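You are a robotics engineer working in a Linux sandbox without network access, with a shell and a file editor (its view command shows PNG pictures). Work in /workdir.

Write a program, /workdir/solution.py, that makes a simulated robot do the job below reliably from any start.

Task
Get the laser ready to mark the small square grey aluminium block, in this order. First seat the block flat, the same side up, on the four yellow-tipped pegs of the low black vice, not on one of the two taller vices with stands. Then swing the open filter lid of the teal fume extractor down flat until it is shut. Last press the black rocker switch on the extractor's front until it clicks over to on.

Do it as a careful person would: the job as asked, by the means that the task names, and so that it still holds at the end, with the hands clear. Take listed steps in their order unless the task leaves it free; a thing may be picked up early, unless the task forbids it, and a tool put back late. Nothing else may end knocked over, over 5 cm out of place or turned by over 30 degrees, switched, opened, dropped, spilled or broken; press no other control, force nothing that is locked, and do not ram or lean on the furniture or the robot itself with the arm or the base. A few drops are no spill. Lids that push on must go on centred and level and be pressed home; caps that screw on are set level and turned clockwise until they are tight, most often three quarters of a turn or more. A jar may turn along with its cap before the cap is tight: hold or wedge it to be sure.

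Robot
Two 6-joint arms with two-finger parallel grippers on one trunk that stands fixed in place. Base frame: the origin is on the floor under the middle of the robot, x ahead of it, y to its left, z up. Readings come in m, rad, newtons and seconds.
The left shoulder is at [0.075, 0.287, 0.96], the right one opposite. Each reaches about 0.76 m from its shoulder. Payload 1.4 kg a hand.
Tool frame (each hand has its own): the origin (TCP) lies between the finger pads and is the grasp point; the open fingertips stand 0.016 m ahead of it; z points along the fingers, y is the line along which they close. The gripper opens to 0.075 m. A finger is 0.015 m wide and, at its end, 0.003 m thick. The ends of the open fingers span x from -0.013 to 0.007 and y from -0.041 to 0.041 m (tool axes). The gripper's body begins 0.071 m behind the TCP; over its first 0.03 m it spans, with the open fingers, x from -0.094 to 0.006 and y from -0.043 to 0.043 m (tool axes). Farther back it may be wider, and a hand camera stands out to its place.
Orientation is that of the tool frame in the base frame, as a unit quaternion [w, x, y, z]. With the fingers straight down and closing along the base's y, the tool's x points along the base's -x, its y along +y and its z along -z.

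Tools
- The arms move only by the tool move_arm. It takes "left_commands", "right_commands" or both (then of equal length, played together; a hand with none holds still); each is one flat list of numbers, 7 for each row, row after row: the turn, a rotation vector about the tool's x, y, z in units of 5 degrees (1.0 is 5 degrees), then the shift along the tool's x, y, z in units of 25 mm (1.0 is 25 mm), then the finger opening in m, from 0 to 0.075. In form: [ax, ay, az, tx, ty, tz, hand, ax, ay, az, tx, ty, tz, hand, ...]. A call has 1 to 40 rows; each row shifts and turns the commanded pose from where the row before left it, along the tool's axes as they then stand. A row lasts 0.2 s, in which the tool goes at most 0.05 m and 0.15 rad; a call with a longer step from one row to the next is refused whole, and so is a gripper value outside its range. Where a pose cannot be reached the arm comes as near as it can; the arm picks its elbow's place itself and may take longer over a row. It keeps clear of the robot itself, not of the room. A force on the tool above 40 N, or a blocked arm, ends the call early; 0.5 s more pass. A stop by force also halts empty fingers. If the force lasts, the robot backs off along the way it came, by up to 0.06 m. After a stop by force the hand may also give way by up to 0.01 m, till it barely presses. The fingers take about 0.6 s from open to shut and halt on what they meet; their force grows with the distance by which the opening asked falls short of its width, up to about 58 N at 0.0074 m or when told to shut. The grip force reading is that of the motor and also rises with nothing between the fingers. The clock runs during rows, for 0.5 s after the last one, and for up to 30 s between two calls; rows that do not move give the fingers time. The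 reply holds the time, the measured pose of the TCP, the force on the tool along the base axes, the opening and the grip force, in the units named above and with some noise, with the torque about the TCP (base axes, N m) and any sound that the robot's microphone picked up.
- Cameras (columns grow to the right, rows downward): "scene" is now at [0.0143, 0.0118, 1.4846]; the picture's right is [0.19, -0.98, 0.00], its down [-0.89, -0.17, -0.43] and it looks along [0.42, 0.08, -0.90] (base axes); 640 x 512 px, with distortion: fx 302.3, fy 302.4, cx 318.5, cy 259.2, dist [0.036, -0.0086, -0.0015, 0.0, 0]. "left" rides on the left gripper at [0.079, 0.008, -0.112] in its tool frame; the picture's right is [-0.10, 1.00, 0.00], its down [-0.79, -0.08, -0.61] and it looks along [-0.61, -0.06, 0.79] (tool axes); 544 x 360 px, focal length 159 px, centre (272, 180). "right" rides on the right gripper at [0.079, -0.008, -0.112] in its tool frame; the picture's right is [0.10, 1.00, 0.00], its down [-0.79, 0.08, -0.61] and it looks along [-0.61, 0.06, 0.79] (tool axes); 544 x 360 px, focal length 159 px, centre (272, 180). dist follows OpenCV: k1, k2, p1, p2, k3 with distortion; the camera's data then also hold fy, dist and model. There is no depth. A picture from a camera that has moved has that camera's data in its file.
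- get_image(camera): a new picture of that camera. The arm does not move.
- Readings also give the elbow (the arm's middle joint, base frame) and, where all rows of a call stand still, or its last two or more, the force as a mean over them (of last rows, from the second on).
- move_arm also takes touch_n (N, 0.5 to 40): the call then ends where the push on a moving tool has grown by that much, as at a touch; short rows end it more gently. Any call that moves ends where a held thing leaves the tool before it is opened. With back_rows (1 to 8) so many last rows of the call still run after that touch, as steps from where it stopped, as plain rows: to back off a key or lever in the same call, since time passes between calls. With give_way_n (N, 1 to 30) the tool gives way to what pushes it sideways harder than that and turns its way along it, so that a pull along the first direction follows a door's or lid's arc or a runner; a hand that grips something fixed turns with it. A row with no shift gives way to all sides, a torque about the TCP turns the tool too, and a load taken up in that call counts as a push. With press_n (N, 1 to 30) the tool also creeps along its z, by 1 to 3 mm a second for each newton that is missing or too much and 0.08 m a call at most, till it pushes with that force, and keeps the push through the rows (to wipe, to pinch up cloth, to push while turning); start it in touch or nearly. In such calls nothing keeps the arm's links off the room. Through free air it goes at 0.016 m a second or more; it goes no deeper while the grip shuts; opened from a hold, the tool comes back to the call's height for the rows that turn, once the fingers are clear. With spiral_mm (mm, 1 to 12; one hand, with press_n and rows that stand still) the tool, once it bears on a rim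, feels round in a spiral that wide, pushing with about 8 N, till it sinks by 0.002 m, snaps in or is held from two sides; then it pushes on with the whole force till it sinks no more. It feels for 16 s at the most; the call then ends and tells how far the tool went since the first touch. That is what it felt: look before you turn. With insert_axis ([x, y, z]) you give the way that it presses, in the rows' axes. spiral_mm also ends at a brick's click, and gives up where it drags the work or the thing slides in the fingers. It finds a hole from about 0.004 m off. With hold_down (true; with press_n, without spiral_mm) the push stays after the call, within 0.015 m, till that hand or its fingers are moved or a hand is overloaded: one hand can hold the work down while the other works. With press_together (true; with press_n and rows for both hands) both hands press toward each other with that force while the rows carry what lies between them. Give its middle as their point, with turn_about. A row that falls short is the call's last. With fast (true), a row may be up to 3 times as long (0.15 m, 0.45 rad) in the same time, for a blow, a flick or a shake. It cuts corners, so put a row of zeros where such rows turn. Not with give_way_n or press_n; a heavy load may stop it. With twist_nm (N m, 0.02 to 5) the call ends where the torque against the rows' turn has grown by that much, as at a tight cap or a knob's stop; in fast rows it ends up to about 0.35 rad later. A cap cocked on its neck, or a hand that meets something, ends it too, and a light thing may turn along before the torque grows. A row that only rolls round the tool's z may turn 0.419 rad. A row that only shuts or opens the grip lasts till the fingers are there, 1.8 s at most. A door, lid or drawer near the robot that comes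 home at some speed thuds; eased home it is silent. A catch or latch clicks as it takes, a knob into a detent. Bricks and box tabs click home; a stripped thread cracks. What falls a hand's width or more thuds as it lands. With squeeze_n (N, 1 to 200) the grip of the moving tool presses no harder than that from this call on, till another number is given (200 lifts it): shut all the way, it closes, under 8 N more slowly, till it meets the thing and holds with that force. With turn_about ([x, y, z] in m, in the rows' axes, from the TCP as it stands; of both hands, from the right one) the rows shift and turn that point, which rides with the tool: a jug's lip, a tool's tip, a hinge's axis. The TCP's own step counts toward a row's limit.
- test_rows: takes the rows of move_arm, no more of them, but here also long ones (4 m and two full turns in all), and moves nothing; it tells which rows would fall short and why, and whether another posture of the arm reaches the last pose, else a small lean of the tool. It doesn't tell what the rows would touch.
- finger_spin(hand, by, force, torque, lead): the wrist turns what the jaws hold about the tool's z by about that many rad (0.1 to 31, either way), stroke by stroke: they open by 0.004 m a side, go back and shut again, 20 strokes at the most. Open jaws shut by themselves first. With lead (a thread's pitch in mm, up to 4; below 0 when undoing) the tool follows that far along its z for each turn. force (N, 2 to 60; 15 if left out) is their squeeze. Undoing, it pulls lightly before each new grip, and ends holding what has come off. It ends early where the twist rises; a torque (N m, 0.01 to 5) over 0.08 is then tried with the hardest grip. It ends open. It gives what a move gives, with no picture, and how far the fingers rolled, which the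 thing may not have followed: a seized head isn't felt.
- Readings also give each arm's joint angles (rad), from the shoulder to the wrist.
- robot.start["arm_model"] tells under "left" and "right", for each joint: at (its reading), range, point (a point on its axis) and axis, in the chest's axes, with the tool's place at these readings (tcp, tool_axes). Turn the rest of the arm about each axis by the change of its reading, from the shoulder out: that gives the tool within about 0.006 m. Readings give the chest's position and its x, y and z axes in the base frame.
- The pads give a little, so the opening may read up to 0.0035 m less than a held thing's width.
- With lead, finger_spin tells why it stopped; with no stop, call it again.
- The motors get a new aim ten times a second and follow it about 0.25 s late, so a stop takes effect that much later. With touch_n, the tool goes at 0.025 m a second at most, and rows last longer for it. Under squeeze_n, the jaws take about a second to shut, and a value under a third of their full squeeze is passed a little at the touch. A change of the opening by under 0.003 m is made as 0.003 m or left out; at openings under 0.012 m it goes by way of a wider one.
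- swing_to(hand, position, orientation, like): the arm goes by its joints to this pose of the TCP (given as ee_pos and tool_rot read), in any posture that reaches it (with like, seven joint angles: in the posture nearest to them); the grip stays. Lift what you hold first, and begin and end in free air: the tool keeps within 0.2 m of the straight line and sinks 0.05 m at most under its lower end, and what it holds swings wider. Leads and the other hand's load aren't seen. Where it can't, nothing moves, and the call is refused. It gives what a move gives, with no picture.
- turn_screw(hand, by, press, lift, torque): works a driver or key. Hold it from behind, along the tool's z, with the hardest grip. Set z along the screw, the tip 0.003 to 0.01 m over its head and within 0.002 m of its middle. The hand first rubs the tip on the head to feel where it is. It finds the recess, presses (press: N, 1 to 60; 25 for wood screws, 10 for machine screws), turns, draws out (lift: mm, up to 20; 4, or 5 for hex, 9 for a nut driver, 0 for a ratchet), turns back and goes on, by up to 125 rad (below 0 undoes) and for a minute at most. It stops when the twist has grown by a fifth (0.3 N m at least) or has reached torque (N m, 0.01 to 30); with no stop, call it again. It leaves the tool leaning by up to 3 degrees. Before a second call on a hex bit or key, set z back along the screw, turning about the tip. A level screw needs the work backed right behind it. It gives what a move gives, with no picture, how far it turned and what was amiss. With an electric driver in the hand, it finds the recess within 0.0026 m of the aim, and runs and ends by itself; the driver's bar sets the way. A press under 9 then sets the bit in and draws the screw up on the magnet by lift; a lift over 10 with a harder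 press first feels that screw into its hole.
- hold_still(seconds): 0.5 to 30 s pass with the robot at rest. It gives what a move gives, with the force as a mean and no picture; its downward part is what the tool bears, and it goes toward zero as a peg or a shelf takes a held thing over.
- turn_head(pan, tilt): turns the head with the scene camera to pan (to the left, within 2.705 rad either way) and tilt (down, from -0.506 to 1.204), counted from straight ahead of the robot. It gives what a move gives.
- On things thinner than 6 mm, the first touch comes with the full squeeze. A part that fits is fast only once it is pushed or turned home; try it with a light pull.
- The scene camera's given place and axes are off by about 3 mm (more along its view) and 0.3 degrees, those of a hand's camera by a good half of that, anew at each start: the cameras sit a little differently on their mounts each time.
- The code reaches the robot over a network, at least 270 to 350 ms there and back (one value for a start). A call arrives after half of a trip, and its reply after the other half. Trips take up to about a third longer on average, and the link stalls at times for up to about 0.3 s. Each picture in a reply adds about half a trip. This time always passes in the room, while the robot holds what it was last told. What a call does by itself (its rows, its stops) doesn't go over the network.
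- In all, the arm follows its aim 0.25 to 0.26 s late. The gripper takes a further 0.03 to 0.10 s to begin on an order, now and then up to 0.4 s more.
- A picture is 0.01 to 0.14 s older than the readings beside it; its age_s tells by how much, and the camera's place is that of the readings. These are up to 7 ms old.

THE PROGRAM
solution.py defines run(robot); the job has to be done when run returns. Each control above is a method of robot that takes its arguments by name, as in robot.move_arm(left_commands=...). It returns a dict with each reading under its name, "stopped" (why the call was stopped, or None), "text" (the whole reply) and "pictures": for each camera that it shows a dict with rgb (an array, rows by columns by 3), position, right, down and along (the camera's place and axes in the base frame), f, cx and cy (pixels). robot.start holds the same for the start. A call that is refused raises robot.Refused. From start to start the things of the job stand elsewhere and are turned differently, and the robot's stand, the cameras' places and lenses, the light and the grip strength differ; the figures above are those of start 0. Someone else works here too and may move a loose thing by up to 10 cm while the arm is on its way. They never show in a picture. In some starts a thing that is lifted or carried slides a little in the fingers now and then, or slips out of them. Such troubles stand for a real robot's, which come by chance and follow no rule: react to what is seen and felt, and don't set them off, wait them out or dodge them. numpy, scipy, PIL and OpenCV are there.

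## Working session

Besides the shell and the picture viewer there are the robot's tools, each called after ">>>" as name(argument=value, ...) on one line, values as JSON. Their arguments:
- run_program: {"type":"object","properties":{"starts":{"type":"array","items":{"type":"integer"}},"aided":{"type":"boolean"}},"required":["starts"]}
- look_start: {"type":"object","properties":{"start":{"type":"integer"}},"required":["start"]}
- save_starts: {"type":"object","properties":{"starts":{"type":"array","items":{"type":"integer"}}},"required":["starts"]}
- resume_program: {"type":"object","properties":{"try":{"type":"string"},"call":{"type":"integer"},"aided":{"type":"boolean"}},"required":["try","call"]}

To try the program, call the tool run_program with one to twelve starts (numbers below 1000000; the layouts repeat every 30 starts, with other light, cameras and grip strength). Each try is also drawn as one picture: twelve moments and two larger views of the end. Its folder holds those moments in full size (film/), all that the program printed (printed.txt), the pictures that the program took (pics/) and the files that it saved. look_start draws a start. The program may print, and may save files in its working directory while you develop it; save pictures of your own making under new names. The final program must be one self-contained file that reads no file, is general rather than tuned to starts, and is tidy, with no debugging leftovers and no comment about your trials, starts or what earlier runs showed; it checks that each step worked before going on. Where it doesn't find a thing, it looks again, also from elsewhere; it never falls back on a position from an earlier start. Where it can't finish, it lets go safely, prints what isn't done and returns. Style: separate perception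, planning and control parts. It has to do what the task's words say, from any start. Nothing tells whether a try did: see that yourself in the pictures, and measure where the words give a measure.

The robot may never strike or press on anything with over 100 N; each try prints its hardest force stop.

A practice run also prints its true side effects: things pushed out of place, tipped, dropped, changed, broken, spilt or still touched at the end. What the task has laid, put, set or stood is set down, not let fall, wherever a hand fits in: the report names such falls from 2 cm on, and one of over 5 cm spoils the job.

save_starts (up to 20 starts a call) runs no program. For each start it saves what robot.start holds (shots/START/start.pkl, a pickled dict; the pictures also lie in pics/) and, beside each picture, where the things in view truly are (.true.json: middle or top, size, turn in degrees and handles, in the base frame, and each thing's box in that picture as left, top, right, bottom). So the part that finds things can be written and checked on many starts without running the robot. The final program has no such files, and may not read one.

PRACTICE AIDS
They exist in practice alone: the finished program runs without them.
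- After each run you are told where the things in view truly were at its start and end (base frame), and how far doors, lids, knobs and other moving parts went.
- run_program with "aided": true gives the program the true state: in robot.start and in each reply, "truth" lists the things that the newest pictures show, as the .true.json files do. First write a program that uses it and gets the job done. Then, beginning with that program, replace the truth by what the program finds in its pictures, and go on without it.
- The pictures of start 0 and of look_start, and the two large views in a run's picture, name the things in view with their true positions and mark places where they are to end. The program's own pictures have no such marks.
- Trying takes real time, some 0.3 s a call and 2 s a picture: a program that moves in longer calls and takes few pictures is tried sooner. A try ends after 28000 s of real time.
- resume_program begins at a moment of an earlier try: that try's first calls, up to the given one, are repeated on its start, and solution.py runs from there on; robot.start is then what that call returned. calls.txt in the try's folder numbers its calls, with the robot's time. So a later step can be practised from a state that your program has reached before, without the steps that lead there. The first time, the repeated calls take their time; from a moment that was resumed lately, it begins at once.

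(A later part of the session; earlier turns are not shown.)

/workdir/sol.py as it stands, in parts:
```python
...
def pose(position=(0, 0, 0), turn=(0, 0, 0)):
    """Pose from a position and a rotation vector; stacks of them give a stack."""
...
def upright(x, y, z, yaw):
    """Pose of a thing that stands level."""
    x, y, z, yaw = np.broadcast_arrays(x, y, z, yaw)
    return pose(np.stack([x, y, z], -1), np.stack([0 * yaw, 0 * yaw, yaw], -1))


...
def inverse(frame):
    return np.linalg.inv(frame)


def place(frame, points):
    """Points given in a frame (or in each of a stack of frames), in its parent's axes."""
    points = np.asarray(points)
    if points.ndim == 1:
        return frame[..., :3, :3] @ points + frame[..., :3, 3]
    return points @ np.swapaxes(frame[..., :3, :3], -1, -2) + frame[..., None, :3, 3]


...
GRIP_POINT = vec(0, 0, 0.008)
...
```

```bash
cd /workdir && cat devhook.py mk.sh build.sh ed.py rep.py lg.py fits.py; ls; ls runs | tail -30
```

```text
"""Development-only logging around the solution."""
import numpy as np, pickle, time, cv2, os, traceback, re, sys, resource
np.set_printoptions(precision=4, suppress=True, linewidth=220)
def install(G):
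    g=type('g',(),G); L=dict(n=0,log=[],job=None,truth={},surveys=[])
    mm=lambda v:np.round(np.asarray(v)*1000,1); dg=lambda v:np.round(np.degrees(v),1)
    def wrap(cls,name,after=None,before=None):
        f=getattr(cls,name,None)
        if f is None: return
        def w(self,*a,**k):
            if before: before(self,*a,**k)
            r=f(self,*a,**k)
            if after: after(self,r,*a,**k)
            return r
        setattr(cls,name,w)
    def note_truth(r):
        for t in r.get('truth') or []: L['truth'][t['name']]=t
    def call(self,r,tool,**k):
        L['n']+=1; note_truth(r)
        L['log'].append(dict(r,tool=tool,args=k))
        snd=[l[:200] for l in r['text'].split('\n') if l.strip() and not re.match(r'(left|right)[_ ]|time_s|chest |head pan|taken|stops so far|hardest press|truth',l)] if tool!='get_image' else []
        if r.get('stopped') or snd: print('   !!',L['n'],tool,r.get('stopped'),snd)
    wrap(G['Link'],'call',call)
    def play(self,r,aims,**k):
        if L.get('quiet'): return
        D=np.linalg.inv(aims[-1])@self.reading; T=self.tool
        print(' %3d %s rows %d tool %s lag %s %s F %s w %.1f/%.0fN'%(L['n'],self.hand[0],len(aims),mm(T[:3,3]),mm(self.reading[:3,3]-aims[-1][:3,3]),dg(G['turn_between'](aims[-1],self.reading)),self.link.readings[self.hand+'_ft_force'],self.width*1000,self.link.readings[self.hand+'_finger_force']))
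    wrap(G['Arm'],'play',play)
    def crept(s,r,tool,*a,**k):
        L['quiet']=False; print(' %3d %s crept %d calls to %s miss %s %s F %s'%(L['n'],s.hand[0],L['n']-L['n0'],mm(tool[:3,3]),mm(s.tool[:3,3]-tool[:3,3]),dg(G['turn_between'](tool,s.tool)),s.link.readings[s.hand+'_ft_force']))
    wrap(G['Arm'],'creep_to',crept,lambda s,*a,**k:L.update(quiet=True,n0=L['n']))
    def pushed(s,r,tool,way,force):
        L['quiet']=False; E=L['crew'].scene.frame(G['EXTRACTOR']); t=''
        if L.get('showtruth'):
            x=s.link.call('get_image',camera=s.hand); t=[(t['name'][10:16],t['now']) for t in x.get('truth') or [] if t['name'] in('extractor filter lid','extractor switch')]
        print(' %3d %s push %s tipE %s aim off %s F %s %s'%(L['n'],s.hand[0],np.round(force,1),mm(G['place'](np.linalg.inv(E),s.tip)),mm(s.aim[:3,3]-s.reading[:3,3]),s.link.readings.get(s.hand+'_ft_force'),t))
    wrap(G['Arm'],'push',pushed,lambda s,*a,**k:L.update(quiet=True))
    wrap(G['Crew'],'__init__',lambda s,*a:L.update(crew=s))
    wrap(G['Survey'],'lid_angle',lambda s,r:print('       lid seen',r if r is None else dg(r),[t['now'] for t in [L['truth'].get('extractor filter lid')] if t]))
    bp=G['best_push']
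    def best_push(*a,**k):
        r=bp(*a,**k); z=r.axes[:3,2]; yaw=np.arctan2(z[1],z[0]); pitch=np.arccos(-z[2])
        print('     push cost %.1f yaw %.0f pitch %.0f roll %.0f'%(r.cost,*np.degrees([yaw-a[0][0][0].heading,pitch,G['turn_between'](G['pointing'](yaw,pitch),r.axes)[2]]))); return r
    G['best_push']=best_push
    mo=G['match_outlines']
    def match(view,camera,targets,guesses,reaches):
        M=mo(view,camera,targets,guesses,reaches); L['match']=M
        C=np.linalg.inv(camera.posed(M.errors[0]))
        view.dbg=getattr(view,'dbg',{})
        for (p,e),er,su in zip(targets,M.errors[1:],M.supports): view.dbg[id(p)]=(e,C@p.posed(er),su)
        return M
    G['match_outlines']=match
    def sinit(self,r,scene,view,camera,*a):
        M=L.get('match'); view.id=str(L['n']); view.cam='scene' if any(view.distortion) else 'hand'; view.dbg=getattr(view,'dbg',{}); L['surveys'].append(type('V',(),dict(id=view.id,cam=view.cam,clear=view.clear,dbg=view.dbg)))
        if scene.knows(G['STATION']):
            sh=self.eye[:3,3]-camera.frame[:3,3]
            if hasattr(camera,'kinematics'): sh=(self.eye@np.linalg.inv(camera.mount))[:3,3]-(camera.frame@np.linalg.inv(camera.mount))[:3,3]
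            print(' %3d PIC %s oriented %s sup %s len %s corr %s %s'%(L['n'],view.cam,self.oriented,np.round(M.supports,2),np.round(M.lengths),mm(sh),dg(G['turn_between'](camera.frame,self.eye))))
    wrap(G['Survey'],'__init__',sinit)
    names={'aluminium block':'aluminium block','low vice':'flat peg vice pegs','fume extractor':'extractor switch','laser station':'white backing tile'}
    def fit(self,r,kind,placement,*a):
        q,M=r; F=placement.posed(M.errors[-1]); L.setdefault('fits',[]).append((q,M.supports[-1],M.lengths[-1],F,placement))
    wrap(G['Survey'],'_fit',fit)
    def confirm(self,r,kind,placements,*a,**k):
        fits=sorted(L.pop('fits'),key=lambda f:-f[0]); q,su,ln,F,_=fits[0]; t=L['truth'].get(names.get(kind.name)); e=''
        for f in fits[1:]: self.view.dbg.pop(id(f[4]),None)
        if t:
            d=F[:2,3]-np.array(t.get('pivot',t.get('centre',t.get('top'))))[:2]
            if kind.name=='laser station': L['off']=d
            e='| off %s'%mm(d-L.get('off',0)*(kind.name!='laser station'))+(' yaw %.1f'%((np.degrees(G['yaw_of'](F))-t['yaw']+45)%90-45) if 'yaw' in t else '')
        print('       %s %s q %.2f sup %.2f len %.0f at %s yaw %.1f tilt %.1f %s %s'%('ok ' if r else 'NO ',kind.name,q,su,ln,mm(F[:3,3]),np.degrees(G['yaw_of'](F)),np.degrees(np.arccos(min(1,F[2,2]))),e,'next %s'%np.round([f[0] for f in fits[1:3]],2) if fits[1:] else ''))
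    wrap(G['Survey'],'confirm',confirm)
    for cls in [c for c in G.values() if isinstance(c,type) and c.__name__ in('Job','Crew','BlockStep','LidStep','SwitchStep')]:
        for name,f in list(vars(cls).items()):
            if callable(f) and not name.startswith('_') and name not in('other','space','seat','head_surveys','vantages','desk_surveys','close_looks','sightings','plan_grip','travel','look','rest'):
                wrap(cls,name,lambda s,r,*a,_n=name,**k:print('<-',_n,r if isinstance(r,(bool,float,np.floating,np.bool_,str)) else '') if r is not None else None,lambda s,*a,_n=name,**k:print('->',_n,'cpu %.1f'%time.process_time()))
    def wrapf(name):
        f=G.get(name)
        if f is None: return
        def w(*a,**k):
            print('->',name,'cpu %.1f'%time.process_time()); r=f(*a,**k)
            if r is not None: print('<-',name,r if isinstance(r,(bool,float,np.floating,np.bool_,str)) else getattr(r,'hand',''))
            return r
        G[name]=w
    for n in 'seat_block find_block close_in lower_block pick_up put_down is_seated shut_lid switch_on swing_lid press_lid press_rocker let_go set_aside check_block'.split(): wrapf(n)
    G['STEPS']=tuple((n,G.get(f.__name__,f)) for n,f in G['STEPS'])
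    bg=G['best_grip']
    def best_grip(*a,**k):
        r=bg(*a,**k); print('     grip cost %.1f pitch %.0f op %.0f slope %.0f'%(r.cost,np.degrees(np.arccos(-r.tool[2,2])),r.opening*1000,np.degrees(r.slope))); return r
    G['best_grip']=best_grip
    def held(self,r,load):
        M=L['match']; e=M.errors[-1]; t=L['truth'].get('aluminium block'); x=''
        if r is not load:
            B=self.eye@np.linalg.inv(self.camera.mount)@r; x='at %s tilt %.1f'%(mm(B[:3,3]),np.degrees(np.arccos(min(1,B[2,2]))))
            if t: x+=' | off %s'%mm(B[:3,3]-np.array(t['centre'])-np.r_[L.get('off',[0,0]),0])
        print('       held q %.2f sup %.2f len %.0f slid %s %s sd %s %s'%(r is not load,M.supports[-1],M.lengths[-1],mm(e[:3]),dg(e[3:]),mm(np.sqrt(M.covariances[-1].diagonal()))[[0,2,4]],x))
    wrap(G['Survey'],'held_block',held)
    wrap(G['Space'],'route',lambda s,r,a,b,m:print('     route',None if r is None else len(r),'room',mm(s.room(np.array([a,b])))))
    G['DEV']=L
    run=G['run']
    def logged(robot):
        L['log'].append(robot.start); note_truth(robot.start)
        out=sys.stdout; sys.stdout=open('dev.txt','w',buffering=1)
        try: run(robot)
        except Exception: traceback.print_exc(file=sys.stdout)
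        finally:
            print('END cpu %.1f rss %d'%(time.process_time(),resource.getrusage(resource.RUSAGE_SELF).ru_maxrss//1024)); sys.stdout.close(); sys.stdout=out
            print(''.join(open('dev.txt').readlines()[-1:])[-200:]); [print(l.strip()) for l in open('dev.txt') if l.startswith(('Stopped','Not done','The block'))]
            pickle.dump(L['log'],open('log.pkl','wb'))
            pickle.dump([(v.id,v.cam,v.clear,[(tuple(e),F,s) for e,F,s in getattr(v,'dbg',{}).values()]) for v in L['surveys']],open('fits.pkl','wb'))
    return logged
#!/bin/sh
cd /workdir; ./build.sh; cat sol.py $1 dev_tail.py > solution.py; python -m pyflakes sol.py 2>/dev/null; python -c "import sol"
#!/bin/sh
cd /workdir; cat src/[0-9]*.py > ${1:-sol.py}
def sub(f,a,b):
    f='/workdir/'+f; s=open(f).read(); assert s.count(a)==1,(f,a,s.count(a)); open(f,'w').write(s.replace(a,b))
# rep.py RUN : short account of each try
import sys,glob,re
for d in sorted(glob.glob('/workdir/runs/%03d_*'%int(sys.argv[1])),key=lambda d:int(d.split('start')[1])):
    L=open(d+'/dev.txt').read().split('\n'); s=''
    for l in L:
        if l.startswith('->'): s+=' '+l.split()[1]
        elif l.startswith('<-') and l.endswith('False'): s+='=F'
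        elif ' NO ' in l: s+=' NO:'+l.split()[1][:4]
        elif '!!' in l: s+=' [%s]'%l.split('move_arm')[-1].replace('None ','').replace("['heard: ",'').replace("']",'').strip()[:150]
        elif 'route None' in l: s+=' ~'
        elif l.startswith(('Stopped','Not done','Traceback')): s+=' '+l
    print(d.split('/')[-1],s.replace('find_station find_station scan','').replace('get_bearings',''),L[-2:-1]); print()
import pickle,sys,numpy as np
run,s,a,b=map(int,sys.argv[1:5]); h=sys.argv[5] if len(sys.argv)>5 else 'left'
L=pickle.load(open('runs/%03d_start%d/log.pkl'%(run,s),'rb'))
for i in range(a,min(b+1,len(L))):
    r=L[i]
    if h+'_ee_pos' not in r: print(i,r.get('tool')); continue
    c=r.get('args',{}).get(h+'_commands',[])
    t=[(t['centre'],t.get('yaw'),{k:v for k,v in t.items() if k in('tilt','size')}) for t in r.get('truth') or [] if t['name']=='aluminium block']
    print(i,r.get('tool'),len(c)//7,'t',r['time_s'],r[h+'_ee_pos'],'w',r[h+'_opening'],r[h+'_finger_force'],'F',r[h+'_ft_force'],(r.get('stopped') or '')[:60],r.get('heard') or '',t)
# fits.py RUN idx.. [-s scale] [-c w,h (crop about fingertips)] [-n cols] [-r raw]
from dv import *
import sys
a=sys.argv[1:]; opt={'-s':'1.5','-c':None,'-n':'2','-r':'0'}
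for k in list(opt):
    if k in a: i=a.index(k); opt[k]=a[i+1]; del a[i:i+2]
ims=[]; args=[]
run=None
for x in a:
    if ':' in x: run,x=x.split(':')
    elif run is None: run=x; continue
    args.append((run,x))
for run,i in args:
    rn,_,st=run.partition('/'); d=glob.glob(f'runs/{int(rn):03d}_start{st or chr(42)}')[0]; log=pickle.load(open(d+'/log.pkl','rb')); F={f[0]:f for f in pickle.load(open(d+'/fits.pkl','rb'))}
    (c,p),=log[int(i)]['pictures'].items(); w=View(p); w.id=run+':'+i; w.cam=c; items=[]
    if i in F and opt['-r']=='0': w.clear=F[i][2]; items=[(Edges(*e),Fr) for e,Fr,s in F[i][3]]
    crop=None
    if opt['-c']:
        v=list(map(int,opt['-c'].split(','))); crop=((272,150) if len(v)==2 else v[2:],v[:2])
    ims.append(overlay(w,items,float(opt['-s']),crop))
sheet(ims,min(len(ims),int(opt['-n'])))
M.pkl
__pycache__
ba.py
build.sh
dev_tail.py
devhook.py
devlib.py
dv.py
ed.py
fits.py
good_021.py
kin0.py
lg.py
mk.sh
ov.py
pics
rep.py
runs
sfm.pkl
sfm1.py
sfm2.py
sfm_align.pkl
sfm_data.py
sfm_matches.pkl
shots
show.py
sol.py
solution.py
src
start0
t1.py
t10.py
t11.py
t12.py
t13.py
t14.py
t15.py
t16.py
t17.py
t18.py
t19.py
t2.py
t20.py
t21.py
t22.py
t23.py
t24.py
t25.py
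t26.py
t27.py
t28.py
t29.py
t3.py
t30.py
t31.py
t32.py
t33.py
t34.py
t4.py
t40.py
t5.py
t6.py
t7.py
t8.py
t9.py
tab.py
v
viz.py
x_drag.py
x_ext.py
x_fric.py
x_lid.py
x_sw.py
019_start4
019_start6
019_start7
019_start8
020_start10
020_start11
020_start12
020_start13
020_start15
020_start16
020_start17
020_start18
020_start19
020_start20
020_start21
020_start9
021_start31
021_start39
022_start10
022_start13
022_start16
022_start17
022_start18
022_start19
023_start10
023_start22
023_start23
023_start25
023_start26
023_start27
```

```bash
cd /workdir && cut -c1-210 runs/023_start10/dev.txt | sed -n 1,200p
```

```text
-> find_station cpu 0.6
       ok  laser station q 1.44 sup 0.86 len 185 at [451.4 105.6 750. ] yaw 0.0 tilt 0.0 | off [ 9.4 -0.4] yaw 0.0 next [0.69 0.57]
     route 3 room [ 6.7 66.3]
   3 l rows 32 tool [ 339.1  298.3 1062.4] lag [-0.7 -1.9  2.6] [ 0.4 -0.4  0.1] F [1.3, -0.8, 2.8] w 75.0/0N
     route 1 room [12.9 62.3]
   4 r rows 6 tool [ 286.  -260.3 1060.7] lag [-0.4 -0.3  0.2] [-0.1  0.3  0.2] F [1.2, 0.0, 1.8] w 75.0/0N
-> find_station cpu 3.5
       ok  laser station q 1.47 sup 0.88 len 316 at [449.  105.7 750. ] yaw 0.0 tilt 0.0 | off [ 7.  -0.3] yaw 0.0 next [0.89 0.41]
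-> scan cpu 4.8
   8 PIC scene oriented True sup [0.87] len [320.] corr [0.1 0.2 3.4] [ 0.1 -0.   0. ]
       ok  fume extractor q 1.44 sup 0.94 len 27 at [ 488.4 -213.   750. ] yaw -4.8 tilt 0.0 | off [2.4 0.3] next [1.43 0.59]
       ok  low vice q 1.57 sup 0.94 len 27 at [376.5 172.6 838. ] yaw -1.1 tilt 0.0 | off [-0.5 -1.1] yaw -1.1 next [1.26 1.23]
-> seat_block cpu 5.8
-> find_block cpu 5.8
-> scan cpu 5.8
  10 PIC scene oriented True sup [0.88 0.94] len [314.  27.] corr [-0.1  0.1  3.4] [ 0.1 -0.   0. ]
       ok  aluminium block q 1.43 sup 0.81 len 20 at [372.  313.2 760. ] yaw 91.6 tilt 0.0 | off [-1.  -0.5] yaw 1.6 next [1.39 1.37]
     grip cost 2.0 pitch 42 op 66 slope 25
     grip cost 51.9 pitch 44 op 62 slope 41
     route 1 room [66.2 53.7]
  11 l rows 8 tool [323.1 313.2 925.2] lag [0.4 0.1 0.9] [0.  0.2 0. ] F [2.8, -0.2, 1.8] w 75.0/0N
  12 PIC hand oriented True sup [0.81 0.7 ] len [299.  30.] corr [ 6.3 -1.7 -6.6] [ 2.4  0.5 -3.8]
       ok  aluminium block q 1.61 sup 0.85 len 35 at [372.  313.4 760. ] yaw 90.5 tilt 0.0 | off [-1.  -0.3] yaw 0.5 
<- find_block left
-> pick_up cpu 8.7
     grip cost 2.2 pitch 41 op 66 slope 23
     route 2 room [43.3 16.1]
  13 l rows 8 tool [349.8 313.7 814.4] lag [2.6 0.8 2.7] [-0.2 -0.4  0.2] F [0.0, 0.9, 3.4] w 66.0/0N
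-> close_in cpu 10.0
  14 PIC hand oriented True sup [0.77 0.6 ] len [147.  12.] corr [ 2.5  1.1 -0.2] [-0.1  0.4  0.1]
       ok  aluminium block q 1.78 sup 0.94 len 49 at [372.6 313.2 760.1] yaw 89.9 tilt 0.0 | off [-0.4 -0.5] yaw -0.1 
  22 l crept 8 calls to [356.8 313.2 790.9] miss [ 0.4 -0.3  0.3] [-0.1 -0.2  0.2] F [0.6, -0.1, 3.1]
  23 PIC hand oriented True sup [0.66 0.85] len [130.  22.] corr [ 1.  -0.3  0.7] [-0.1 -0.  -0. ]
       ok  aluminium block q 1.80 sup 0.96 len 50 at [372.7 313.2 760.1] yaw 89.9 tilt 0.0 | off [-0.3 -0.5] yaw -0.1 
  29 l crept 6 calls to [365.6 313.2 770.6] miss [ 0.3  0.3 -0.2] [ 0.1 -0.3  0.2] F [-1.8, -0.6, 1.3]
  30 PIC hand oriented True sup [0.55 0.72] len [107.  13.] corr [-0.1 -0.8  0.4] [ 0.  -0.1  0. ]
       ok  aluminium block q 1.80 sup 0.95 len 53 at [372.9 313.4 760. ] yaw 89.8 tilt 0.0 | off [-0.1 -0.3] yaw -0.2 
<- close_in True
  31 l rows 3 tool [366.9 312.5 771.3] lag [-1.   0.8  0.8] [0.  0.2 0.1] F [-3.6, 0.4, 1.6] w 39.3/53N
  39 l crept 8 calls to [347.1 313.2 811.9] miss [-2.6 -0.2 -1.9] [0.1 0.7 0.2] F [1.2, -1.6, -2.0]
<- pick_up True
-> put_down cpu 10.7
     route None room [17.9 -1. ]
     route 3 room [17.9 -1. ]
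  40 l rows 19 tool [367.1 176.1 895.5] lag [-3.4  3.6 -4. ] [-0.3  0.5  0.1] F [-4.1, 3.9, -2.5] w 39.3/53N
-> lower_block cpu 13.1
  41 PIC hand oriented True sup [0.69 0.74] len [181.  28.] corr [-8.8  4.2 -0.7] [0.6 0.1 0.5]
       ok  low vice q 1.45 sup 0.77 len 82 at [369.7 172.9 837.9] yaw 0.4 tilt 0.0 | off [-7.3 -0.7] yaw 0.4 
       held q 1.00 sup 0.95 len 36 slid [-0.6 -0.7  1.3] [-0.1 -0.1 -0.1] sd [ 0.8  1.3 14.9] at [366.2 179.8 882.9] tilt 1.3 | off [-5.8  0.1 -0.1]
  47 l crept 6 calls to [362.4 173.6 874.8] miss [-0.6 -0.4 -0.5] [0.2 0.  0.2] F [0.5, 1.1, 0.9]
  48 PIC hand oriented True sup [0.68 0.74] len [172.  27.] corr [-0.4  0.6  1. ] [-0.1 -0.  -0.1]
       ok  low vice q 1.39 sup 0.74 len 77 at [369.1 173.2 837.8] yaw 0.7 tilt 0.0 | off [-8.  -0.5] yaw 0.7 
       held q 1.00 sup 0.97 len 36 slid [-0.   0.7  0.6] [ 0.1 -0.5  0.1] sd [ 0.8  1.3 14.1] at [369.3 173.8 863.2] tilt 0.6 | off [-6.7  0.1 -0.8]
  53 l crept 5 calls to [361.5 173.1 865.2] miss [ 0.6 -0.7  1. ] [-0.  -0.1 -0.3] F [0.1, 0.7, -0.9]
  54 PIC hand oriented True sup [0.65 0.74] len [160.  27.] corr [ 1.2  0.2 -0.9] [-0.1 -0.  -0. ]
       ok  low vice q 1.32 sup 0.70 len 71 at [368.2 173.3 837.8] yaw 0.7 tilt 0.0 | off [-8.8 -0.4] yaw 0.7 
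       held q 1.00 sup 0.93 len 36 slid [-0.2 -0.  -0.8] [-0.   0.1  0.1] sd [ 0.9  1.4 14.3] at [368.5 172.6 853.7] tilt 0.2 | off [-7.6  0.9 -0.3]
  58 l crept 4 calls to [360.9 173.2 858.4] miss [ 0.8 -0.5  1.3] [-0.  -0.1 -0.3] F [0.0, 0.9, 2.1]
  59 PIC hand oriented True sup [0.64 0.74] len [169.  28.] corr [-0.2 -0.4 -0.1] [-0.  -0.2 -0.1]
       ok  low vice q 1.32 sup 0.70 len 61 at [367.8 173.5 837.7] yaw 0.8 tilt 0.0 | off [-9.3 -0.2] yaw 0.8 
       held q 1.00 sup 0.95 len 37 slid [0.2 0.3 0.2] [-0.  -0.4  0.2] sd [ 0.9  1.4 15.1] at [368.3 172.5 847.7] tilt 0.5 | off [-7.8  0.8 -0.3]
<- lower_block True
  60 l rows 3 tool [361.4 172.  859.5] lag [-0.5 -0.1  1.8] [0.1 0.5 0. ] F [-0.4, 0.7, 1.4] w 56.3/0N
  61 l rows 6 tool [338.2 174.4 894.7] lag [-1.5  2.7 -4.4] [-0.1  0.6  0.5] F [0.2, 0.6, -3.4] w 56.3/0N
-> find_block cpu 14.2
     grip cost 1.0 pitch 40 op 66 slope 24
     grip cost 60.4 pitch 70 op 66 slope 57
     route 1 room [23.2 55.2]
  62 l rows 4 tool [315.2 173.6 948.2] lag [-0.5  1.1 -2.8] [-0.1  0.7  0.5] F [1.1, 0.5, -2.1] w 56.3/0N
  63 PIC hand oriented True sup [0.8  0.85] len [228.  40.] corr [ 8.2 -0.7 -0.4] [-0.5 -0.1  0.4]
       ok  aluminium block q 1.35 sup 0.71 len 42 at [371.9 172.3 850.4] yaw 90.5 tilt 1.2 | off [-4.2  0.6] yaw -0.5 
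<- find_block left
-> pick_up cpu 16.3
     grip cost 0.9 pitch 42 op 66 slope 25
     route 1 room [49.8 18.3]
  64 l rows 4 tool [347.5 172.5 905.2] lag [ 0.8 -0.3  3.9] [-0.  -0.3 -0.1] F [-0.9, -0.5, 2.4] w 66.3/0N
-> close_in cpu 17.3
  65 PIC hand oriented True sup [0.78 0.76] len [198.  27.] corr [ 0.7 -1.8  0.5] [-0.  -0.3 -0.2]
       ok  aluminium block q 1.34 sup 0.71 len 47 at [373.2 172.1 849.5] yaw 90.5 tilt 1.1 | off [-2.8  0.4] yaw -0.5 
  72 l crept 7 calls to [357.8 172.2 880.1] miss [0.2 0.6 0. ] [-0.   0.2  0.1] F [-0.8, -0.8, 1.8]
  73 PIC hand oriented True sup [0.8  0.72] len [183.  25.] corr [ 0.1  0.3 -0.2] [0.1 0.  0.1]
       ok  aluminium block q 1.53 sup 0.81 len 50 at [374.1 172.2 848.7] yaw 90.5 tilt 1.0 | off [-1.9  0.5] yaw -0.5 
  79 l crept 6 calls to [367.9 172.3 859.3] miss [ 0.5 -0.9  0. ] [ 0.1 -0.2 -0.1] F [0.3, -1.1, 2.2]
  80 PIC hand oriented True sup [0.75 0.73] len [150.  26.] corr [-0.1  0.8 -0.4] [0.1 0.  0.1]
       ok  aluminium block q 1.74 sup 0.92 len 53 at [375.  171.9 848.3] yaw 90.1 tilt 0.6 | off [-1.   0.2] yaw -0.9 
<- close_in True
  81 l rows 3 tool [368.4 172.7 858.5] lag [ 1.6 -0.7  3.2] [ 0.1 -0.3 -0.4] F [-1.4, -0.1, 0.6] w 39.5/53N
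-> find_block cpu 18.0
-> scan cpu 18.0
     route None room [19.1 62.5]
     route 3 room [19.1 62.5]
   !! 86 move_arm stopped in row 1 (left hand): the held thing left the tool; the commanded pose is now the measured one ['stopped in row 1 (left hand): the held thing left the tool; the commanded pose is now t
Stopped: the left arm met something on its way. Not done: seat the block on the pegs; shut the filter lid; switch the extractor on; check that the block is still seated.
-> let_go cpu 20.3
     route None room [18.6 62.5]
     route 2 room [18.6 62.5]
END cpu 23.6 rss 153
```

```bash
cd /workdir && cat dev_tail.py t22.py; cat dv.py | head -60; python rep.py 22; python rep.py 23
```

```text
# ---------------- DEV ----------------
import sys as _sys; _sys.path.insert(0, '/workdir')
import importlib, devhook; importlib.reload(devhook)
run = devhook.install(globals())
from dv import *
def things(s,c): return json.load(open(f'shots/{s}/pics/000_{c}.true.json'))['things']
np.set_printoptions(linewidth=220,precision=1,suppress=True)
def world(s):
    st=pickle.load(open(f'shots/{s}/start.pkl','rb')); v=views_of([st],s,'')[0]; W=T(v['W'],v['t'])
    sc=Scene(); sc.note(STATION,Placement(W@S_W,doubt(1e-4,1e-4,.01,.01))); sc.note(VICE,Placement(W@V_W,doubt(1e-3,1e-4,.01,.01))); sc.note(EXTRACTOR,Placement(W@E_W,doubt(1e-3,1e-4,.01,.01)))
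    B=[t for c in('scene','left','right') for t in things(s,c) if t['name']=='aluminium block'][0]
    return st,W,sc,upright(*B['centre'],np.radians(B['yaw']))
FAR={'a':(np.array([[0,0,3.]]),np.array([0.01]))}
if __name__=='__main__':
  for s in [0,1,2,4,9,14,28,27]:
    st,W,sc,B=world(s); k=Kinematics('left',st)
    pitches=np.radians(np.arange(0,66,5)); sides=np.arange(4)[:,None]
    def cramp(frame,op): return sum(Space(k,sc.solids(),FAR,op).cramp(backed_off(grip_pose(frame,sides,pitches),w)) for w in(0,.025,.05))
    seat=sc.frame(VICE)@pose((0,0,.01))
    print('start',s,'block W',(inverse(W)@B)[:2,3]*1000,'yaw %.0f'%np.degrees(yaw_of(inverse(W)@B)))
    print('  seat ',cramp(seat,.056).min(0).clip(0,999),cramp(seat,.056).argmin(0))
    c=np.min([cramp(B,o)+12*np.exp(-(o/2-.02)/.004) for o in(.048,.052,.058,.064)],0)
    for i in range(4):
        if np.isfinite(c[i]).any(): print('  side %4.0f'%np.degrees(wrapped(yaw_of(inverse(W)@B)+i*np.pi/2)),c[i].clip(0,999))
from viz import *
import sol
from sol import *
START=pickle.load(open('/workdir/shots/0/start.pkl','rb'))
KIN={h:Kinematics(h,START) for h in('left','right')}
DIRS=grid(*[(-1,0,1)]*3); DIRS=DIRS[DIRS.any(1)]; DIRS=DIRS/np.linalg.norm(DIRS,axis=1,keepdims=True)
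def T(R,p):
    M=np.eye(4); M[:3,:3]=R; M[:3,3]=p; return M
def mkview(v):
    """View with given (erroneous) pose in base frame; .true = SfM pose in base; .world = W->base"""
    W=T(v['W'],v['t']); G=W@T(v.get('R0',v['R']),v.get('p0',v['p']))
    pic=dict(rgb=v['rgb'],position=G[:3,3],right=G[:3,0],down=G[:3,1],along=G[:3,2],f=v['fx'],fy=v['fy'],cx=v['cx'],cy=v['cy'],dist=v['dist'])
    w=View(pic); w.world=W; w.true=W@T(v['R'],v['p']); w.id=v['id']; w.cam=v['cam']; w.v=v
    w.q={h:np.delete(v['q'][h],2) for h in KIN}
    for h in KIN:
        for n,(c,r) in KIN[h].parts(w.q[h],v['op'][h]).items():
            own=h==v['cam']
            if own and n=='camera': continue
            w.blank(place(inverse(w.frame),(c[:,None]+DIRS*(r[:,None,None]+(0.001 if own else 0.01))).reshape(-1,3)))
    return w
S_W=upright(0.492,0.156,0.75,0); E_W=upright(0.529,-0.163,0.75,np.radians(-5)); V_W=upright(0.42,0.224,0.838,0)
def overlay(w,items,s=2,crop=None,reach=3,gamma=0.75):
    """items: (edges, frame in camera axes)"""
    im=np.clip(w.rgb*0.8,0,1)**gamma*255; im=im*np.where(w.clear[...,None]>0,1,0.6); im=cv2.resize(im[...,::-1].astype(np.uint8),None,fx=s,fy=s,interpolation=cv2.INTER_CUBIC)
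    for it in items:
        e,F=it[:2]
        px,out,wt=(a[0] for a in w.trace(e,F[None])); f,_,wt2,st=w.find_steps(e,F,reach)
        for p,a,b,g in zip(px,wt,st,f):
            if a>0: cv2.circle(im,tuple((((p+0.5)*s-0.5)*16).astype(int)),20,(255,0,255) if b>0.3 else (0,0,255),-1,cv2.LINE_AA,4)
    if crop is not None:
        c,sz=crop; c=(np.array(c)*s).astype(int); im=cv2.getRectSubPix(im,(int(sz[0]*s),int(sz[1]*s)),tuple(map(float,c)))
    if getattr(w,'cam','scene')!='scene': im=im[::-1,::-1].copy()
    cv2.putText(im,getattr(w,'id',''),(4,14),0,0.5,(0,255,0)); return im
022_start10   seat_block find_block scan pick_up close_in NO:alum=F=F find_block pick_up close_in put_down lower_block NO:low find_block shut_lid swing_lid swing_lid [click] switch_on ~ press_rocker [click] check_block let_go ['END cpu 34.0 rss 154']

022_start13   seat_block find_block scan pick_up close_in put_down lower_block find_block shut_lid swing_lid swing_lid [click] switch_on ~ press_rocker [click] check_block let_go ['END cpu 25.3 rss 158']

022_start16   seat_block find_block scan pick_up close_in put_down lower_block find_block shut_lid swing_lid swing_lid [click] switch_on ~ press_rocker [click] check_block let_go ['END cpu 25.9 rss 149']

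022_start17   seat_block find_block scan pick_up close_in NO:alum=F=F find_block pick_up close_in put_down lower_block find_block shut_lid swing_lid swing_lid [click] switch_on press_rocker [click] check_block let_go ['END cpu 29.8 rss 163']

022_start18   seat_block find_block scan pick_up close_in NO:alum=F=F find_block pick_up close_in put_down lower_block find_block shut_lid swing_lid ~ swing_lid [click] switch_on press_rocker [click] check_block let_go ['END cpu 30.6 rss 160']

022_start19   seat_block find_block scan pick_up close_in [stopped in row 1 (left hand): the held thing left the tool; the commanded pose is now the measured one ['stopped in row 1 (left hand): the held thing ] find_block scan ~ pick_up close_in put_down lower_block find_block shut_lid swing_lid swing_lid [click] switch_on press_rocker [click] check_block let_go ['END cpu 31.3 rss 154']

023_start10   seat_block find_block scan pick_up close_in put_down ~ lower_block find_block pick_up close_in find_block scan ~ [stopped in row 1 (left hand): the held thing left the tool; the commanded pose is now the measured one ['stopped in row 1 (left hand): the held thing ] Stopped: the left arm met something on its way. Not done: seat the block on the pegs; shut the filter lid; switch the extractor on; check that the block is still seated. let_go ~ ['END cpu 23.6 rss 153']

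023_start22   seat_block find_block scan pick_up close_in put_down lower_block find_block shut_lid swing_lid swing_lid [click] switch_on ~ press_rocker [click] check_block let_go ['END cpu 28.2 rss 153']

023_start23   seat_block find_block scan pick_up close_in put_down lower_block find_block shut_lid swing_lid swing_lid [click] switch_on ~ ~ press_rocker [click] check_block let_go ['END cpu 28.4 rss 160']

023_start25   seat_block find_block scan pick_up close_in put_down lower_block find_block shut_lid swing_lid swing_lid [click] switch_on ~ press_rocker [click] check_block let_go ['END cpu 26.5 rss 153']

023_start26   seat_block find_block scan pick_up close_in put_down lower_block find_block shut_lid swing_lid swing_lid [click] switch_on press_rocker [click] check_block let_go ['END cpu 24.5 rss 160']

023_start27   seat_block find_block scan pick_up close_in NO:alum=F=F find_block pick_up close_in put_down lower_block find_block shut_lid swing_lid swing_lid [click] switch_on press_rocker [click] check_block let_go ['END cpu 28.4 rss 161']
```

```bash
cd /workdir && cut -c1-200 runs/022_start10/dev.txt | awk '/close_in True/{f=1} f' | sed -n 1,42p; python lg.py 22 10 33 62 | cut -c1-220
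```

```text
<- close_in True
  34 l rows 3 tool [418.1 310.2 769.2] lag [-2.1  0.3  0.1] [ 0.   0.4 -0.1] F [-1.0, -1.1, 1.9] w 39.5/53N
  42 l crept 8 calls to [379.6 306.  791.4] miss [ 0.8 -0.1  0.8] [ 0.1 -0.1  0.1] F [2.3, 0.3, -4.3]
<- pick_up True
-> put_down cpu 15.1
     route 3 room [17.6 28. ]
  43 l rows 13 tool [354.4 176.4 879.7] lag [-3.6  3.7 -5.8] [-0.4  1.2  1. ] F [1.8, -1.4, -2.1] w 39.0/53N
-> lower_block cpu 16.2
  44 PIC hand oriented True sup [0.72 0.76] len [170.  29.] corr [-1.8  3.2 -1.6] [ 0.5 -0.4  0.5]
       NO  low vice q 0.49 sup 0.26 len 81 at [375.4 169.3 838. ] yaw -1.0 tilt 0.0 | off [-1.   6.6] yaw -0.0 
       ok  low vice q 1.21 sup 0.73 len 81 at [375.3 161.5 837.9] yaw -1.1 tilt 0.0 | off [-1.1 -1.2] yaw -0.1 next [1.21 0.79]
       held q 1.00 sup 0.95 len 39 slid [10.2 -0.2  4.9] [ 0. -1.  0.] sd [ 0.8  1.4 15.9] at [368.9 179.6 857.4] tilt 1.7 | off [-0.5 -0.1  0.4]
  50 l crept 6 calls to [358.8 162.  883.4] miss [ 0.7 -1.1  0.7] [ 0.1  0.  -0.1] F [-1.8, 3.4, -1.5]
  51 PIC hand oriented True sup [0.69 0.76] len [169.  27.] corr [0.4 0.  0.2] [-0.  -0.2  0. ]
       ok  low vice q 1.51 sup 0.80 len 84 at [375.8 161.7 837.9] yaw -1.2 tilt 0.0 | off [-0.6 -1. ] yaw -0.2 
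       held q 1.00 sup 0.79 len 39 slid [0.  0.1 0.3] [-0.1  0.4  0.3] sd [ 0.8  1.4 17.9] at [376.6 160.4 863.6] tilt 0.4 | off [ 0.2 -0.3 -0.4]
  57 l crept 6 calls to [359.  162.2 873.5] miss [-0.1  0.5 -0.9] [-0.1  0.   0.1] F [-1.7, 1.3, 0.6]
  58 PIC hand oriented True sup [0.74 0.79] len [152.  30.] corr [ 0.4 -0.5  0.6] [-0.1 -0.1 -0. ]
       ok  low vice q 1.31 sup 0.69 len 72 at [375.9 161.6 837.8] yaw -1.2 tilt 0.0 | off [-0.5 -1.1] yaw -0.2 
       held q 1.00 sup 0.86 len 39 slid [ 0.6 -0.1  0.1] [ 0.   0.5 -0. ] sd [ 0.8  1.4 17.8] at [375.7 161.6 852.1] tilt 0.5 | off [ 0.4 -0.1  0.1]
  61 l crept 3 calls to [359.2 162.3 867.8] miss [0.5 0.1 0.8] [-0.  -0.2 -0.2] F [-0.5, -0.3, 1.7]
  62 PIC hand oriented True sup [0.73 0.8 ] len [153.  30.] corr [ 0.5 -0.1  0.2] [-0.  -0.  -0.1]
       ok  low vice q 1.32 sup 0.70 len 62 at [375.6 161.6 837.8] yaw -1.3 tilt 0.0 | off [-0.7 -1. ] yaw -0.3 
       held q 1.00 sup 0.85 len 39 slid [ 0.2  0.2 -0.5] [ 0.  -0.3  0.1] sd [ 0.8  1.4 20.4] at [376.5 161.7 848.1] tilt 0.5 | off [0.1 0.  0.1]
<- lower_block True
  63 l rows 3 tool [360.8 162.5 869.2] lag [-1.1  1.2 -0.2] [0.2 0.7 0.3] F [-1.0, -0.4, 1.3] w 56.0/0N
  64 l rows 6 tool [338.8 164.4 904.7] lag [-0.2  1.9 -4.2] [0.1 0.5 0.8] F [1.9, 0.9, -2.6] w 56.0/0N
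-> find_block cpu 17.7
     grip cost 1.0 pitch 45 op 66 slope 24
     grip cost 13.6 pitch 70 op 66 slope 54
     route 1 room [14.2 44.6]
  65 l rows 4 tool [323.8 164.4 947.1] lag [-0.2  2.7 -4.2] [-0.4  0.4  0.6] F [0.5, -0.2, -1.9] w 56.0/0N
  66 PIC hand oriented True sup [0.82 0.86] len [228.  40.] corr [-0.5  0.7 -0.9] [-0.   0.1 -0. ]
       ok  aluminium block q 1.42 sup 0.75 len 41 at [377.  161.9 847.9] yaw -1.3 tilt 0.6 | off [0.6 0.2] yaw -0.3 
<- find_block left
-> shut_lid cpu 19.6
     route 2 room [47.5 61.9]
  67 l rows 11 tool [ 341.   299.8 1059.2] lag [ 1.1 -0.4 -0.8] [-0.  -0.3  0.2] F [-3.9, -0.6, -4.2] w 56.0/0N
     push cost 337.3 yaw -13 pitch 94 roll -36
     push cost 22.8 yaw -25 pitch 81 roll 5
     push cost 4.9 yaw 10 pitch 76 roll -12
     push cost 4.1 yaw 10 pitch 74 roll -21
33 get_image
34 move_arm 3 t 57.4 [0.4064, 0.3105, 0.7799] w 0.0395 52.8 F [-1.0, -1.1, 1.9]   [([0.43, 0.311, 0.76], -176.0, {'size': [0.04, 0.04, 0.02], 'tilt': 0})]
35 move_arm 1 t 58.4 [0.4027, 0.3098, 0.7804] w 0.0395 53.1 F [1.6, -0.1, -4.4]   [([0.426, 0.311, 0.76], -176.0, {'size': [0.04, 0.04, 0.02], 'tilt': 0})]
36 move_arm 1 t 59.4 [0.3939, 0.3102, 0.7814] w 0.0395 52.7 F [1.5, -0.6, -5.4]   [([0.417, 0.311, 0.761], -176.0, {'size': [0.04, 0.04, 0.02], 'tilt': 1})]
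37 move_arm 1 t 60.5 [0.3898, 0.3087, 0.7854] w 0.0395 52.8 F [2.8, 1.8, -8.6]   [([0.413, 0.311, 0.765], -176.0, {'size': [0.04, 0.04, 0.02], 'tilt': 1})]
38 move_arm 1 t 61.5 [0.388, 0.3094, 0.7918] w 0.0403 0.0 F [3.5, -1.0, -5.4]   [([0.408, 0.311, 0.76], -175.0, {'size': [0.04, 0.04, 0.02], 'tilt': 0})]
39 move_arm 1 t 62.6 [0.3811, 0.3079, 0.7924] w 0.039 53.0 F [2.6, 1.1, -0.6]   [([0.401, 0.31, 0.76], -175.0, {'size': [0.04, 0.04, 0.02], 'tilt': 0})]
40 move_arm 1 t 63.6 [0.377, 0.3069, 0.7959] w 0.039 52.5 F [1.7, 1.8, -7.0]   [([0.397, 0.309, 0.764], -175.0, {'size': [0.04, 0.04, 0.02], 'tilt': 0})]
41 move_arm 1 t 64.6 [0.373, 0.3066, 0.7993] w 0.039 53.3 F [3.7, 0.9, -6.1]   [([0.393, 0.309, 0.767], -175.0, {'size': [0.04, 0.04, 0.02], 'tilt': 0})]
42 move_arm 1 t 65.6 [0.3682, 0.3063, 0.8025] w 0.039 53.2 F [2.3, 0.3, -4.3]   [([0.388, 0.308, 0.77], -175.0, {'size': [0.04, 0.04, 0.02], 'tilt': 0})]
43 move_arm 13 t 70.1 [0.3425, 0.1714, 0.8899] w 0.039 52.7 F [1.8, -1.4, -2.1]   [([0.362, 0.18, 0.857], 179.0, {'size': [0.04, 0.04, 0.02], 'tilt': 2})]
44 get_image
45 move_arm 1 t 72.2 [0.3416, 0.17, 0.8893] w 0.039 53.3 F [-0.3, 1.1, 0.3]   [([0.361, 0.179, 0.857], 179.0, {'size': [0.04, 0.04, 0.02], 'tilt': 2})]
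46 move_arm 1 t 73.2 [0.3417, 0.1665, 0.8881] w 0.039 52.5 F [-0.5, 2.9, -3.2]   [([0.361, 0.175, 0.856], 179.0, {'size': [0.04, 0.04, 0.02], 'tilt': 2})]
47 move_arm 1 t 74.2 [0.3456, 0.1622, 0.8927] w 0.039 53.3 F [-0.3, 0.4, -1.1]   [([0.365, 0.171, 0.86], 179.0, {'size': [0.04, 0.04, 0.02], 'tilt': 2})]
48 move_arm 1 t 75.3 [0.346, 0.1593, 0.8925] w 0.039 53.1 F [-1.2, 3.2, -1.0]   [([0.365, 0.168, 0.86], 179.0, {'size': [0.04, 0.04, 0.02], 'tilt': 1})]
49 move_arm 1 t 76.3 [0.3476, 0.1536, 0.8937] w 0.039 53.3 F [-0.9, 2.2, -1.6]   [([0.367, 0.162, 0.862], 179.0, {'size': [0.04, 0.04, 0.02], 'tilt': 1})]
50 move_arm 1 t 77.3 [0.349, 0.1524, 0.8958] w 0.039 53.2 F [-1.8, 3.4, -1.5]   [([0.369, 0.161, 0.864], 179.0, {'size': [0.04, 0.04, 0.02], 'tilt': 0})]
51 get_image
52 move_arm 1 t 79.0 [0.3503, 0.1517, 0.8957] w 0.039 53.2 F [-0.8, 0.4, 1.2]   [([0.37, 0.16, 0.864], 179.0, {'size': [0.04, 0.04, 0.02], 'tilt': 0})]
53 move_arm 1 t 80.0 [0.3511, 0.1508, 0.8962] w 0.039 52.9 F [0.4, -0.4, 1.7]   [([0.371, 0.159, 0.864], 179.0, {'size': [0.04, 0.04, 0.02], 'tilt': 0})]
54 move_arm 1 t 81.0 [0.35, 0.1519, 0.8909] w 0.039 53.4 F [1.8, -1.1, 1.3]   [([0.37, 0.16, 0.859], 179.0, {'size': [0.04, 0.04, 0.02], 'tilt': 0})]
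55 move_arm 1 t 82.0 [0.3488, 0.1528, 0.8886] w 0.039 53.3 F [3.2, -1.3, 1.4]   [([0.369, 0.161, 0.857], 179.0, {'size': [0.04, 0.04, 0.02], 'tilt': 0})]
56 move_arm 1 t 83.0 [0.349, 0.1533, 0.8863] w 0.039 52.7 F [0.4, -0.9, 1.0]   [([0.369, 0.161, 0.854], 179.0, {'size': [0.04, 0.04, 0.02], 'tilt': 0})]
57 move_arm 1 t 84.0 [0.3482, 0.1542, 0.8842] w 0.039 52.6 F [-1.7, 1.3, 0.6]   [([0.368, 0.162, 0.852], 179.0, {'size': [0.04, 0.04, 0.02], 'tilt': 0})]
58 get_image
59 move_arm 1 t 85.7 [0.3488, 0.1534, 0.8831] w 0.039 53.1 F [0.5, 1.2, 1.6]   [([0.369, 0.161, 0.851], 179.0, {'size': [0.04, 0.04, 0.02], 'tilt': 0})]
60 move_arm 1 t 86.8 [0.3479, 0.154, 0.8812] w 0.039 53.6 F [-0.1, 0.2, 2.0]   [([0.368, 0.162, 0.849], 179.0, {'size': [0.04, 0.04, 0.02], 'tilt': 0})]
61 move_arm 1 t 87.8 [0.3491, 0.1541, 0.88] w 0.039 53.4 F [-0.5, -0.3, 1.7]   [([0.369, 0.162, 0.848], 179.0, {'size': [0.04, 0.04, 0.02], 'tilt': 1})]
62 get_image
```

```bash
cd /workdir && grep -h "held q" runs/0{18,19,20,22,23}_*/dev.txt | awk '{print $3}' | sort | uniq -c; grep -h "held q" runs/0{18,19,20,22,23}_*/dev.txt | awk '{print $5}' | sort -n | head -12 | tr '\n' ' '; echo; grep -A3 "put_down" runs/02[23]_*/dev.txt | grep route | cut -c1-100
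cat > t41.py <<'E'
from t22 import *
import glob
for d in sorted(glob.glob('runs/0[12][89023]_*')):
    try: L=pickle.load(open(d+'/log.pkl','rb')); txt=open(d+'/dev.txt').read()
    except Exception: continue
    if int(d[5:8])<18: continue
    import re
    m=re.findall(r'ok  laser station .* at \[ *(\S+) +(\S+) +(\S+) *\] yaw (\S+)',txt)
    if not m: continue
    S=upright(*[float(v)/1000 for v in m[-1][:3]],np.radians(float(m[-1][3])))
    for i in range(1,len(L)):
        r=L[i]; c=r.get('args',{}).get('left_commands',[])
        if len(c)>40 and abs(r['left_opening']-0.0395)<0.002:
            j=i-1
            while 'left_ee_pos' not in L[j]: j-=1
            w,x,y,z=L[j]['left_tool_rot']; A=pose(L[j]['left_ee_pos'],Rotation.from_quat([x,y,z,w]).as_rotvec()); P=[]
            for row in np.reshape(c,(-1,7)):
                A=A@pose(row[3:6]*0.025,row[:3]*np.radians(5)); P.append(place(inverse(S)@A,GRIP_POINT))
            P=np.array(P)*1000; print(d[5:],len(P),'start',P[0],'min x',P[:,0].min().round(),'max z',P[:,2].max().round())
E
python t41.py
```

```text
      1 0.68
      1 0.72
      1 0.87
      1 0.89
      1 0.90
      1 0.95
    102 1.00
0.69 0.73 0.79 0.79 0.85 0.85 0.85 0.85 0.86 0.86 0.87 0.87 
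runs/022_start10/dev.txt-     route 3 room [17.6 28. ]
runs/022_start13/dev.txt-     route 3 room [35.7  4.3]
runs/022_start16/dev.txt-     route 2 room [38.   9.9]
runs/022_start17/dev.txt-     route 2 room [28.7 28. ]
runs/022_start18/dev.txt-     route 3 room [12.4 15.8]
runs/022_start19/dev.txt-     route 3 room [13.1 17.2]
runs/023_start10/dev.txt-     route None room [17.9 -1. ]
runs/023_start10/dev.txt-     route 3 room [17.9 -1. ]
runs/023_start22/dev.txt-     route 2 room [32.6 20.2]
runs/023_start23/dev.txt-     route 3 room [15.4 30. ]
runs/023_start25/dev.txt-     route 3 room [18.9  7.2]
runs/023_start26/dev.txt-     route 2 room [20.3  0.6]
runs/023_start27/dev.txt-     route 2 room [30.3  5.2]
018_start0 6 start [-137.3  181.8   27.3] min x -139.0 max z 63.0
018_start0 15 start [-143.3  172.9   56.9] min x -143.0 max z 123.0
018_start14 6 start [-13.5 206.4  35.2] min x -49.0 max z 45.0
018_start24 6 start [-37.4 189.5  18.6] min x -63.0 max z 46.0
018_start24 16 start [-78.8 187.8  37. ] min x -107.0 max z 118.0
019_start14 14 start [-68.3 199.5  32.8] min x -89.0 max z 127.0
019_start4 13 start [-81.2 195.3  58.4] min x -86.0 max z 136.0
019_start6 11 start [-92.7 202.5  82. ] min x -93.0 max z 144.0
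019_start7 13 start [-61.4 199.5  63.1] min x -82.0 max z 130.0
019_start8 13 start [-110.5  181.4   47.3] min x -113.0 max z 111.0
020_start11 12 start [-142.2  221.3   69. ] min x -142.0 max z 133.0
020_start12 11 start [-64.  201.7  67.6] min x -72.0 max z 132.0
020_start15 12 start [-147.9  204.8   64.5] min x -148.0 max z 128.0
020_start20 12 start [-133.6  197.4   58.6] min x -134.0 max z 127.0
020_start21 15 start [-118.7  217.8   48. ] min x -119.0 max z 123.0
022_start10 13 start [-80.9 187.9  55.8] min x -97.0 max z 137.0
022_start13 14 start [-135.8  231.    73.8] min x -136.0 max z 138.0
022_start16 11 start [-106.7  202.    62.6] min x -107.0 max z 123.0
022_start17 11 start [-92.3 212.6  64.6] min x -92.0 max z 126.0
022_start18 15 start [-108.5  204.6   44.5] min x -118.0 max z 129.0
022_start19 14 start [-88.4 184.8  58.2] min x -95.0 max z 140.0
023_start10 19 start [-107.5  198.9   67.4] min x -108.0 max z 147.0
023_start22 20 start [-121.3  221.1   55.1] min x -139.0 max z 134.0
023_start23 16 start [-94.8 194.3  43.7] min x -129.0 max z 136.0
023_start25 16 start [-129.1  198.2   53.4] min x -149.0 max z 137.0
023_start26 12 start [-106.2  192.4   76.2] min x -109.0 max z 143.0
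023_start27 13 start [-150.8  230.6   56.4] min x -151.0 max z 133.0
```

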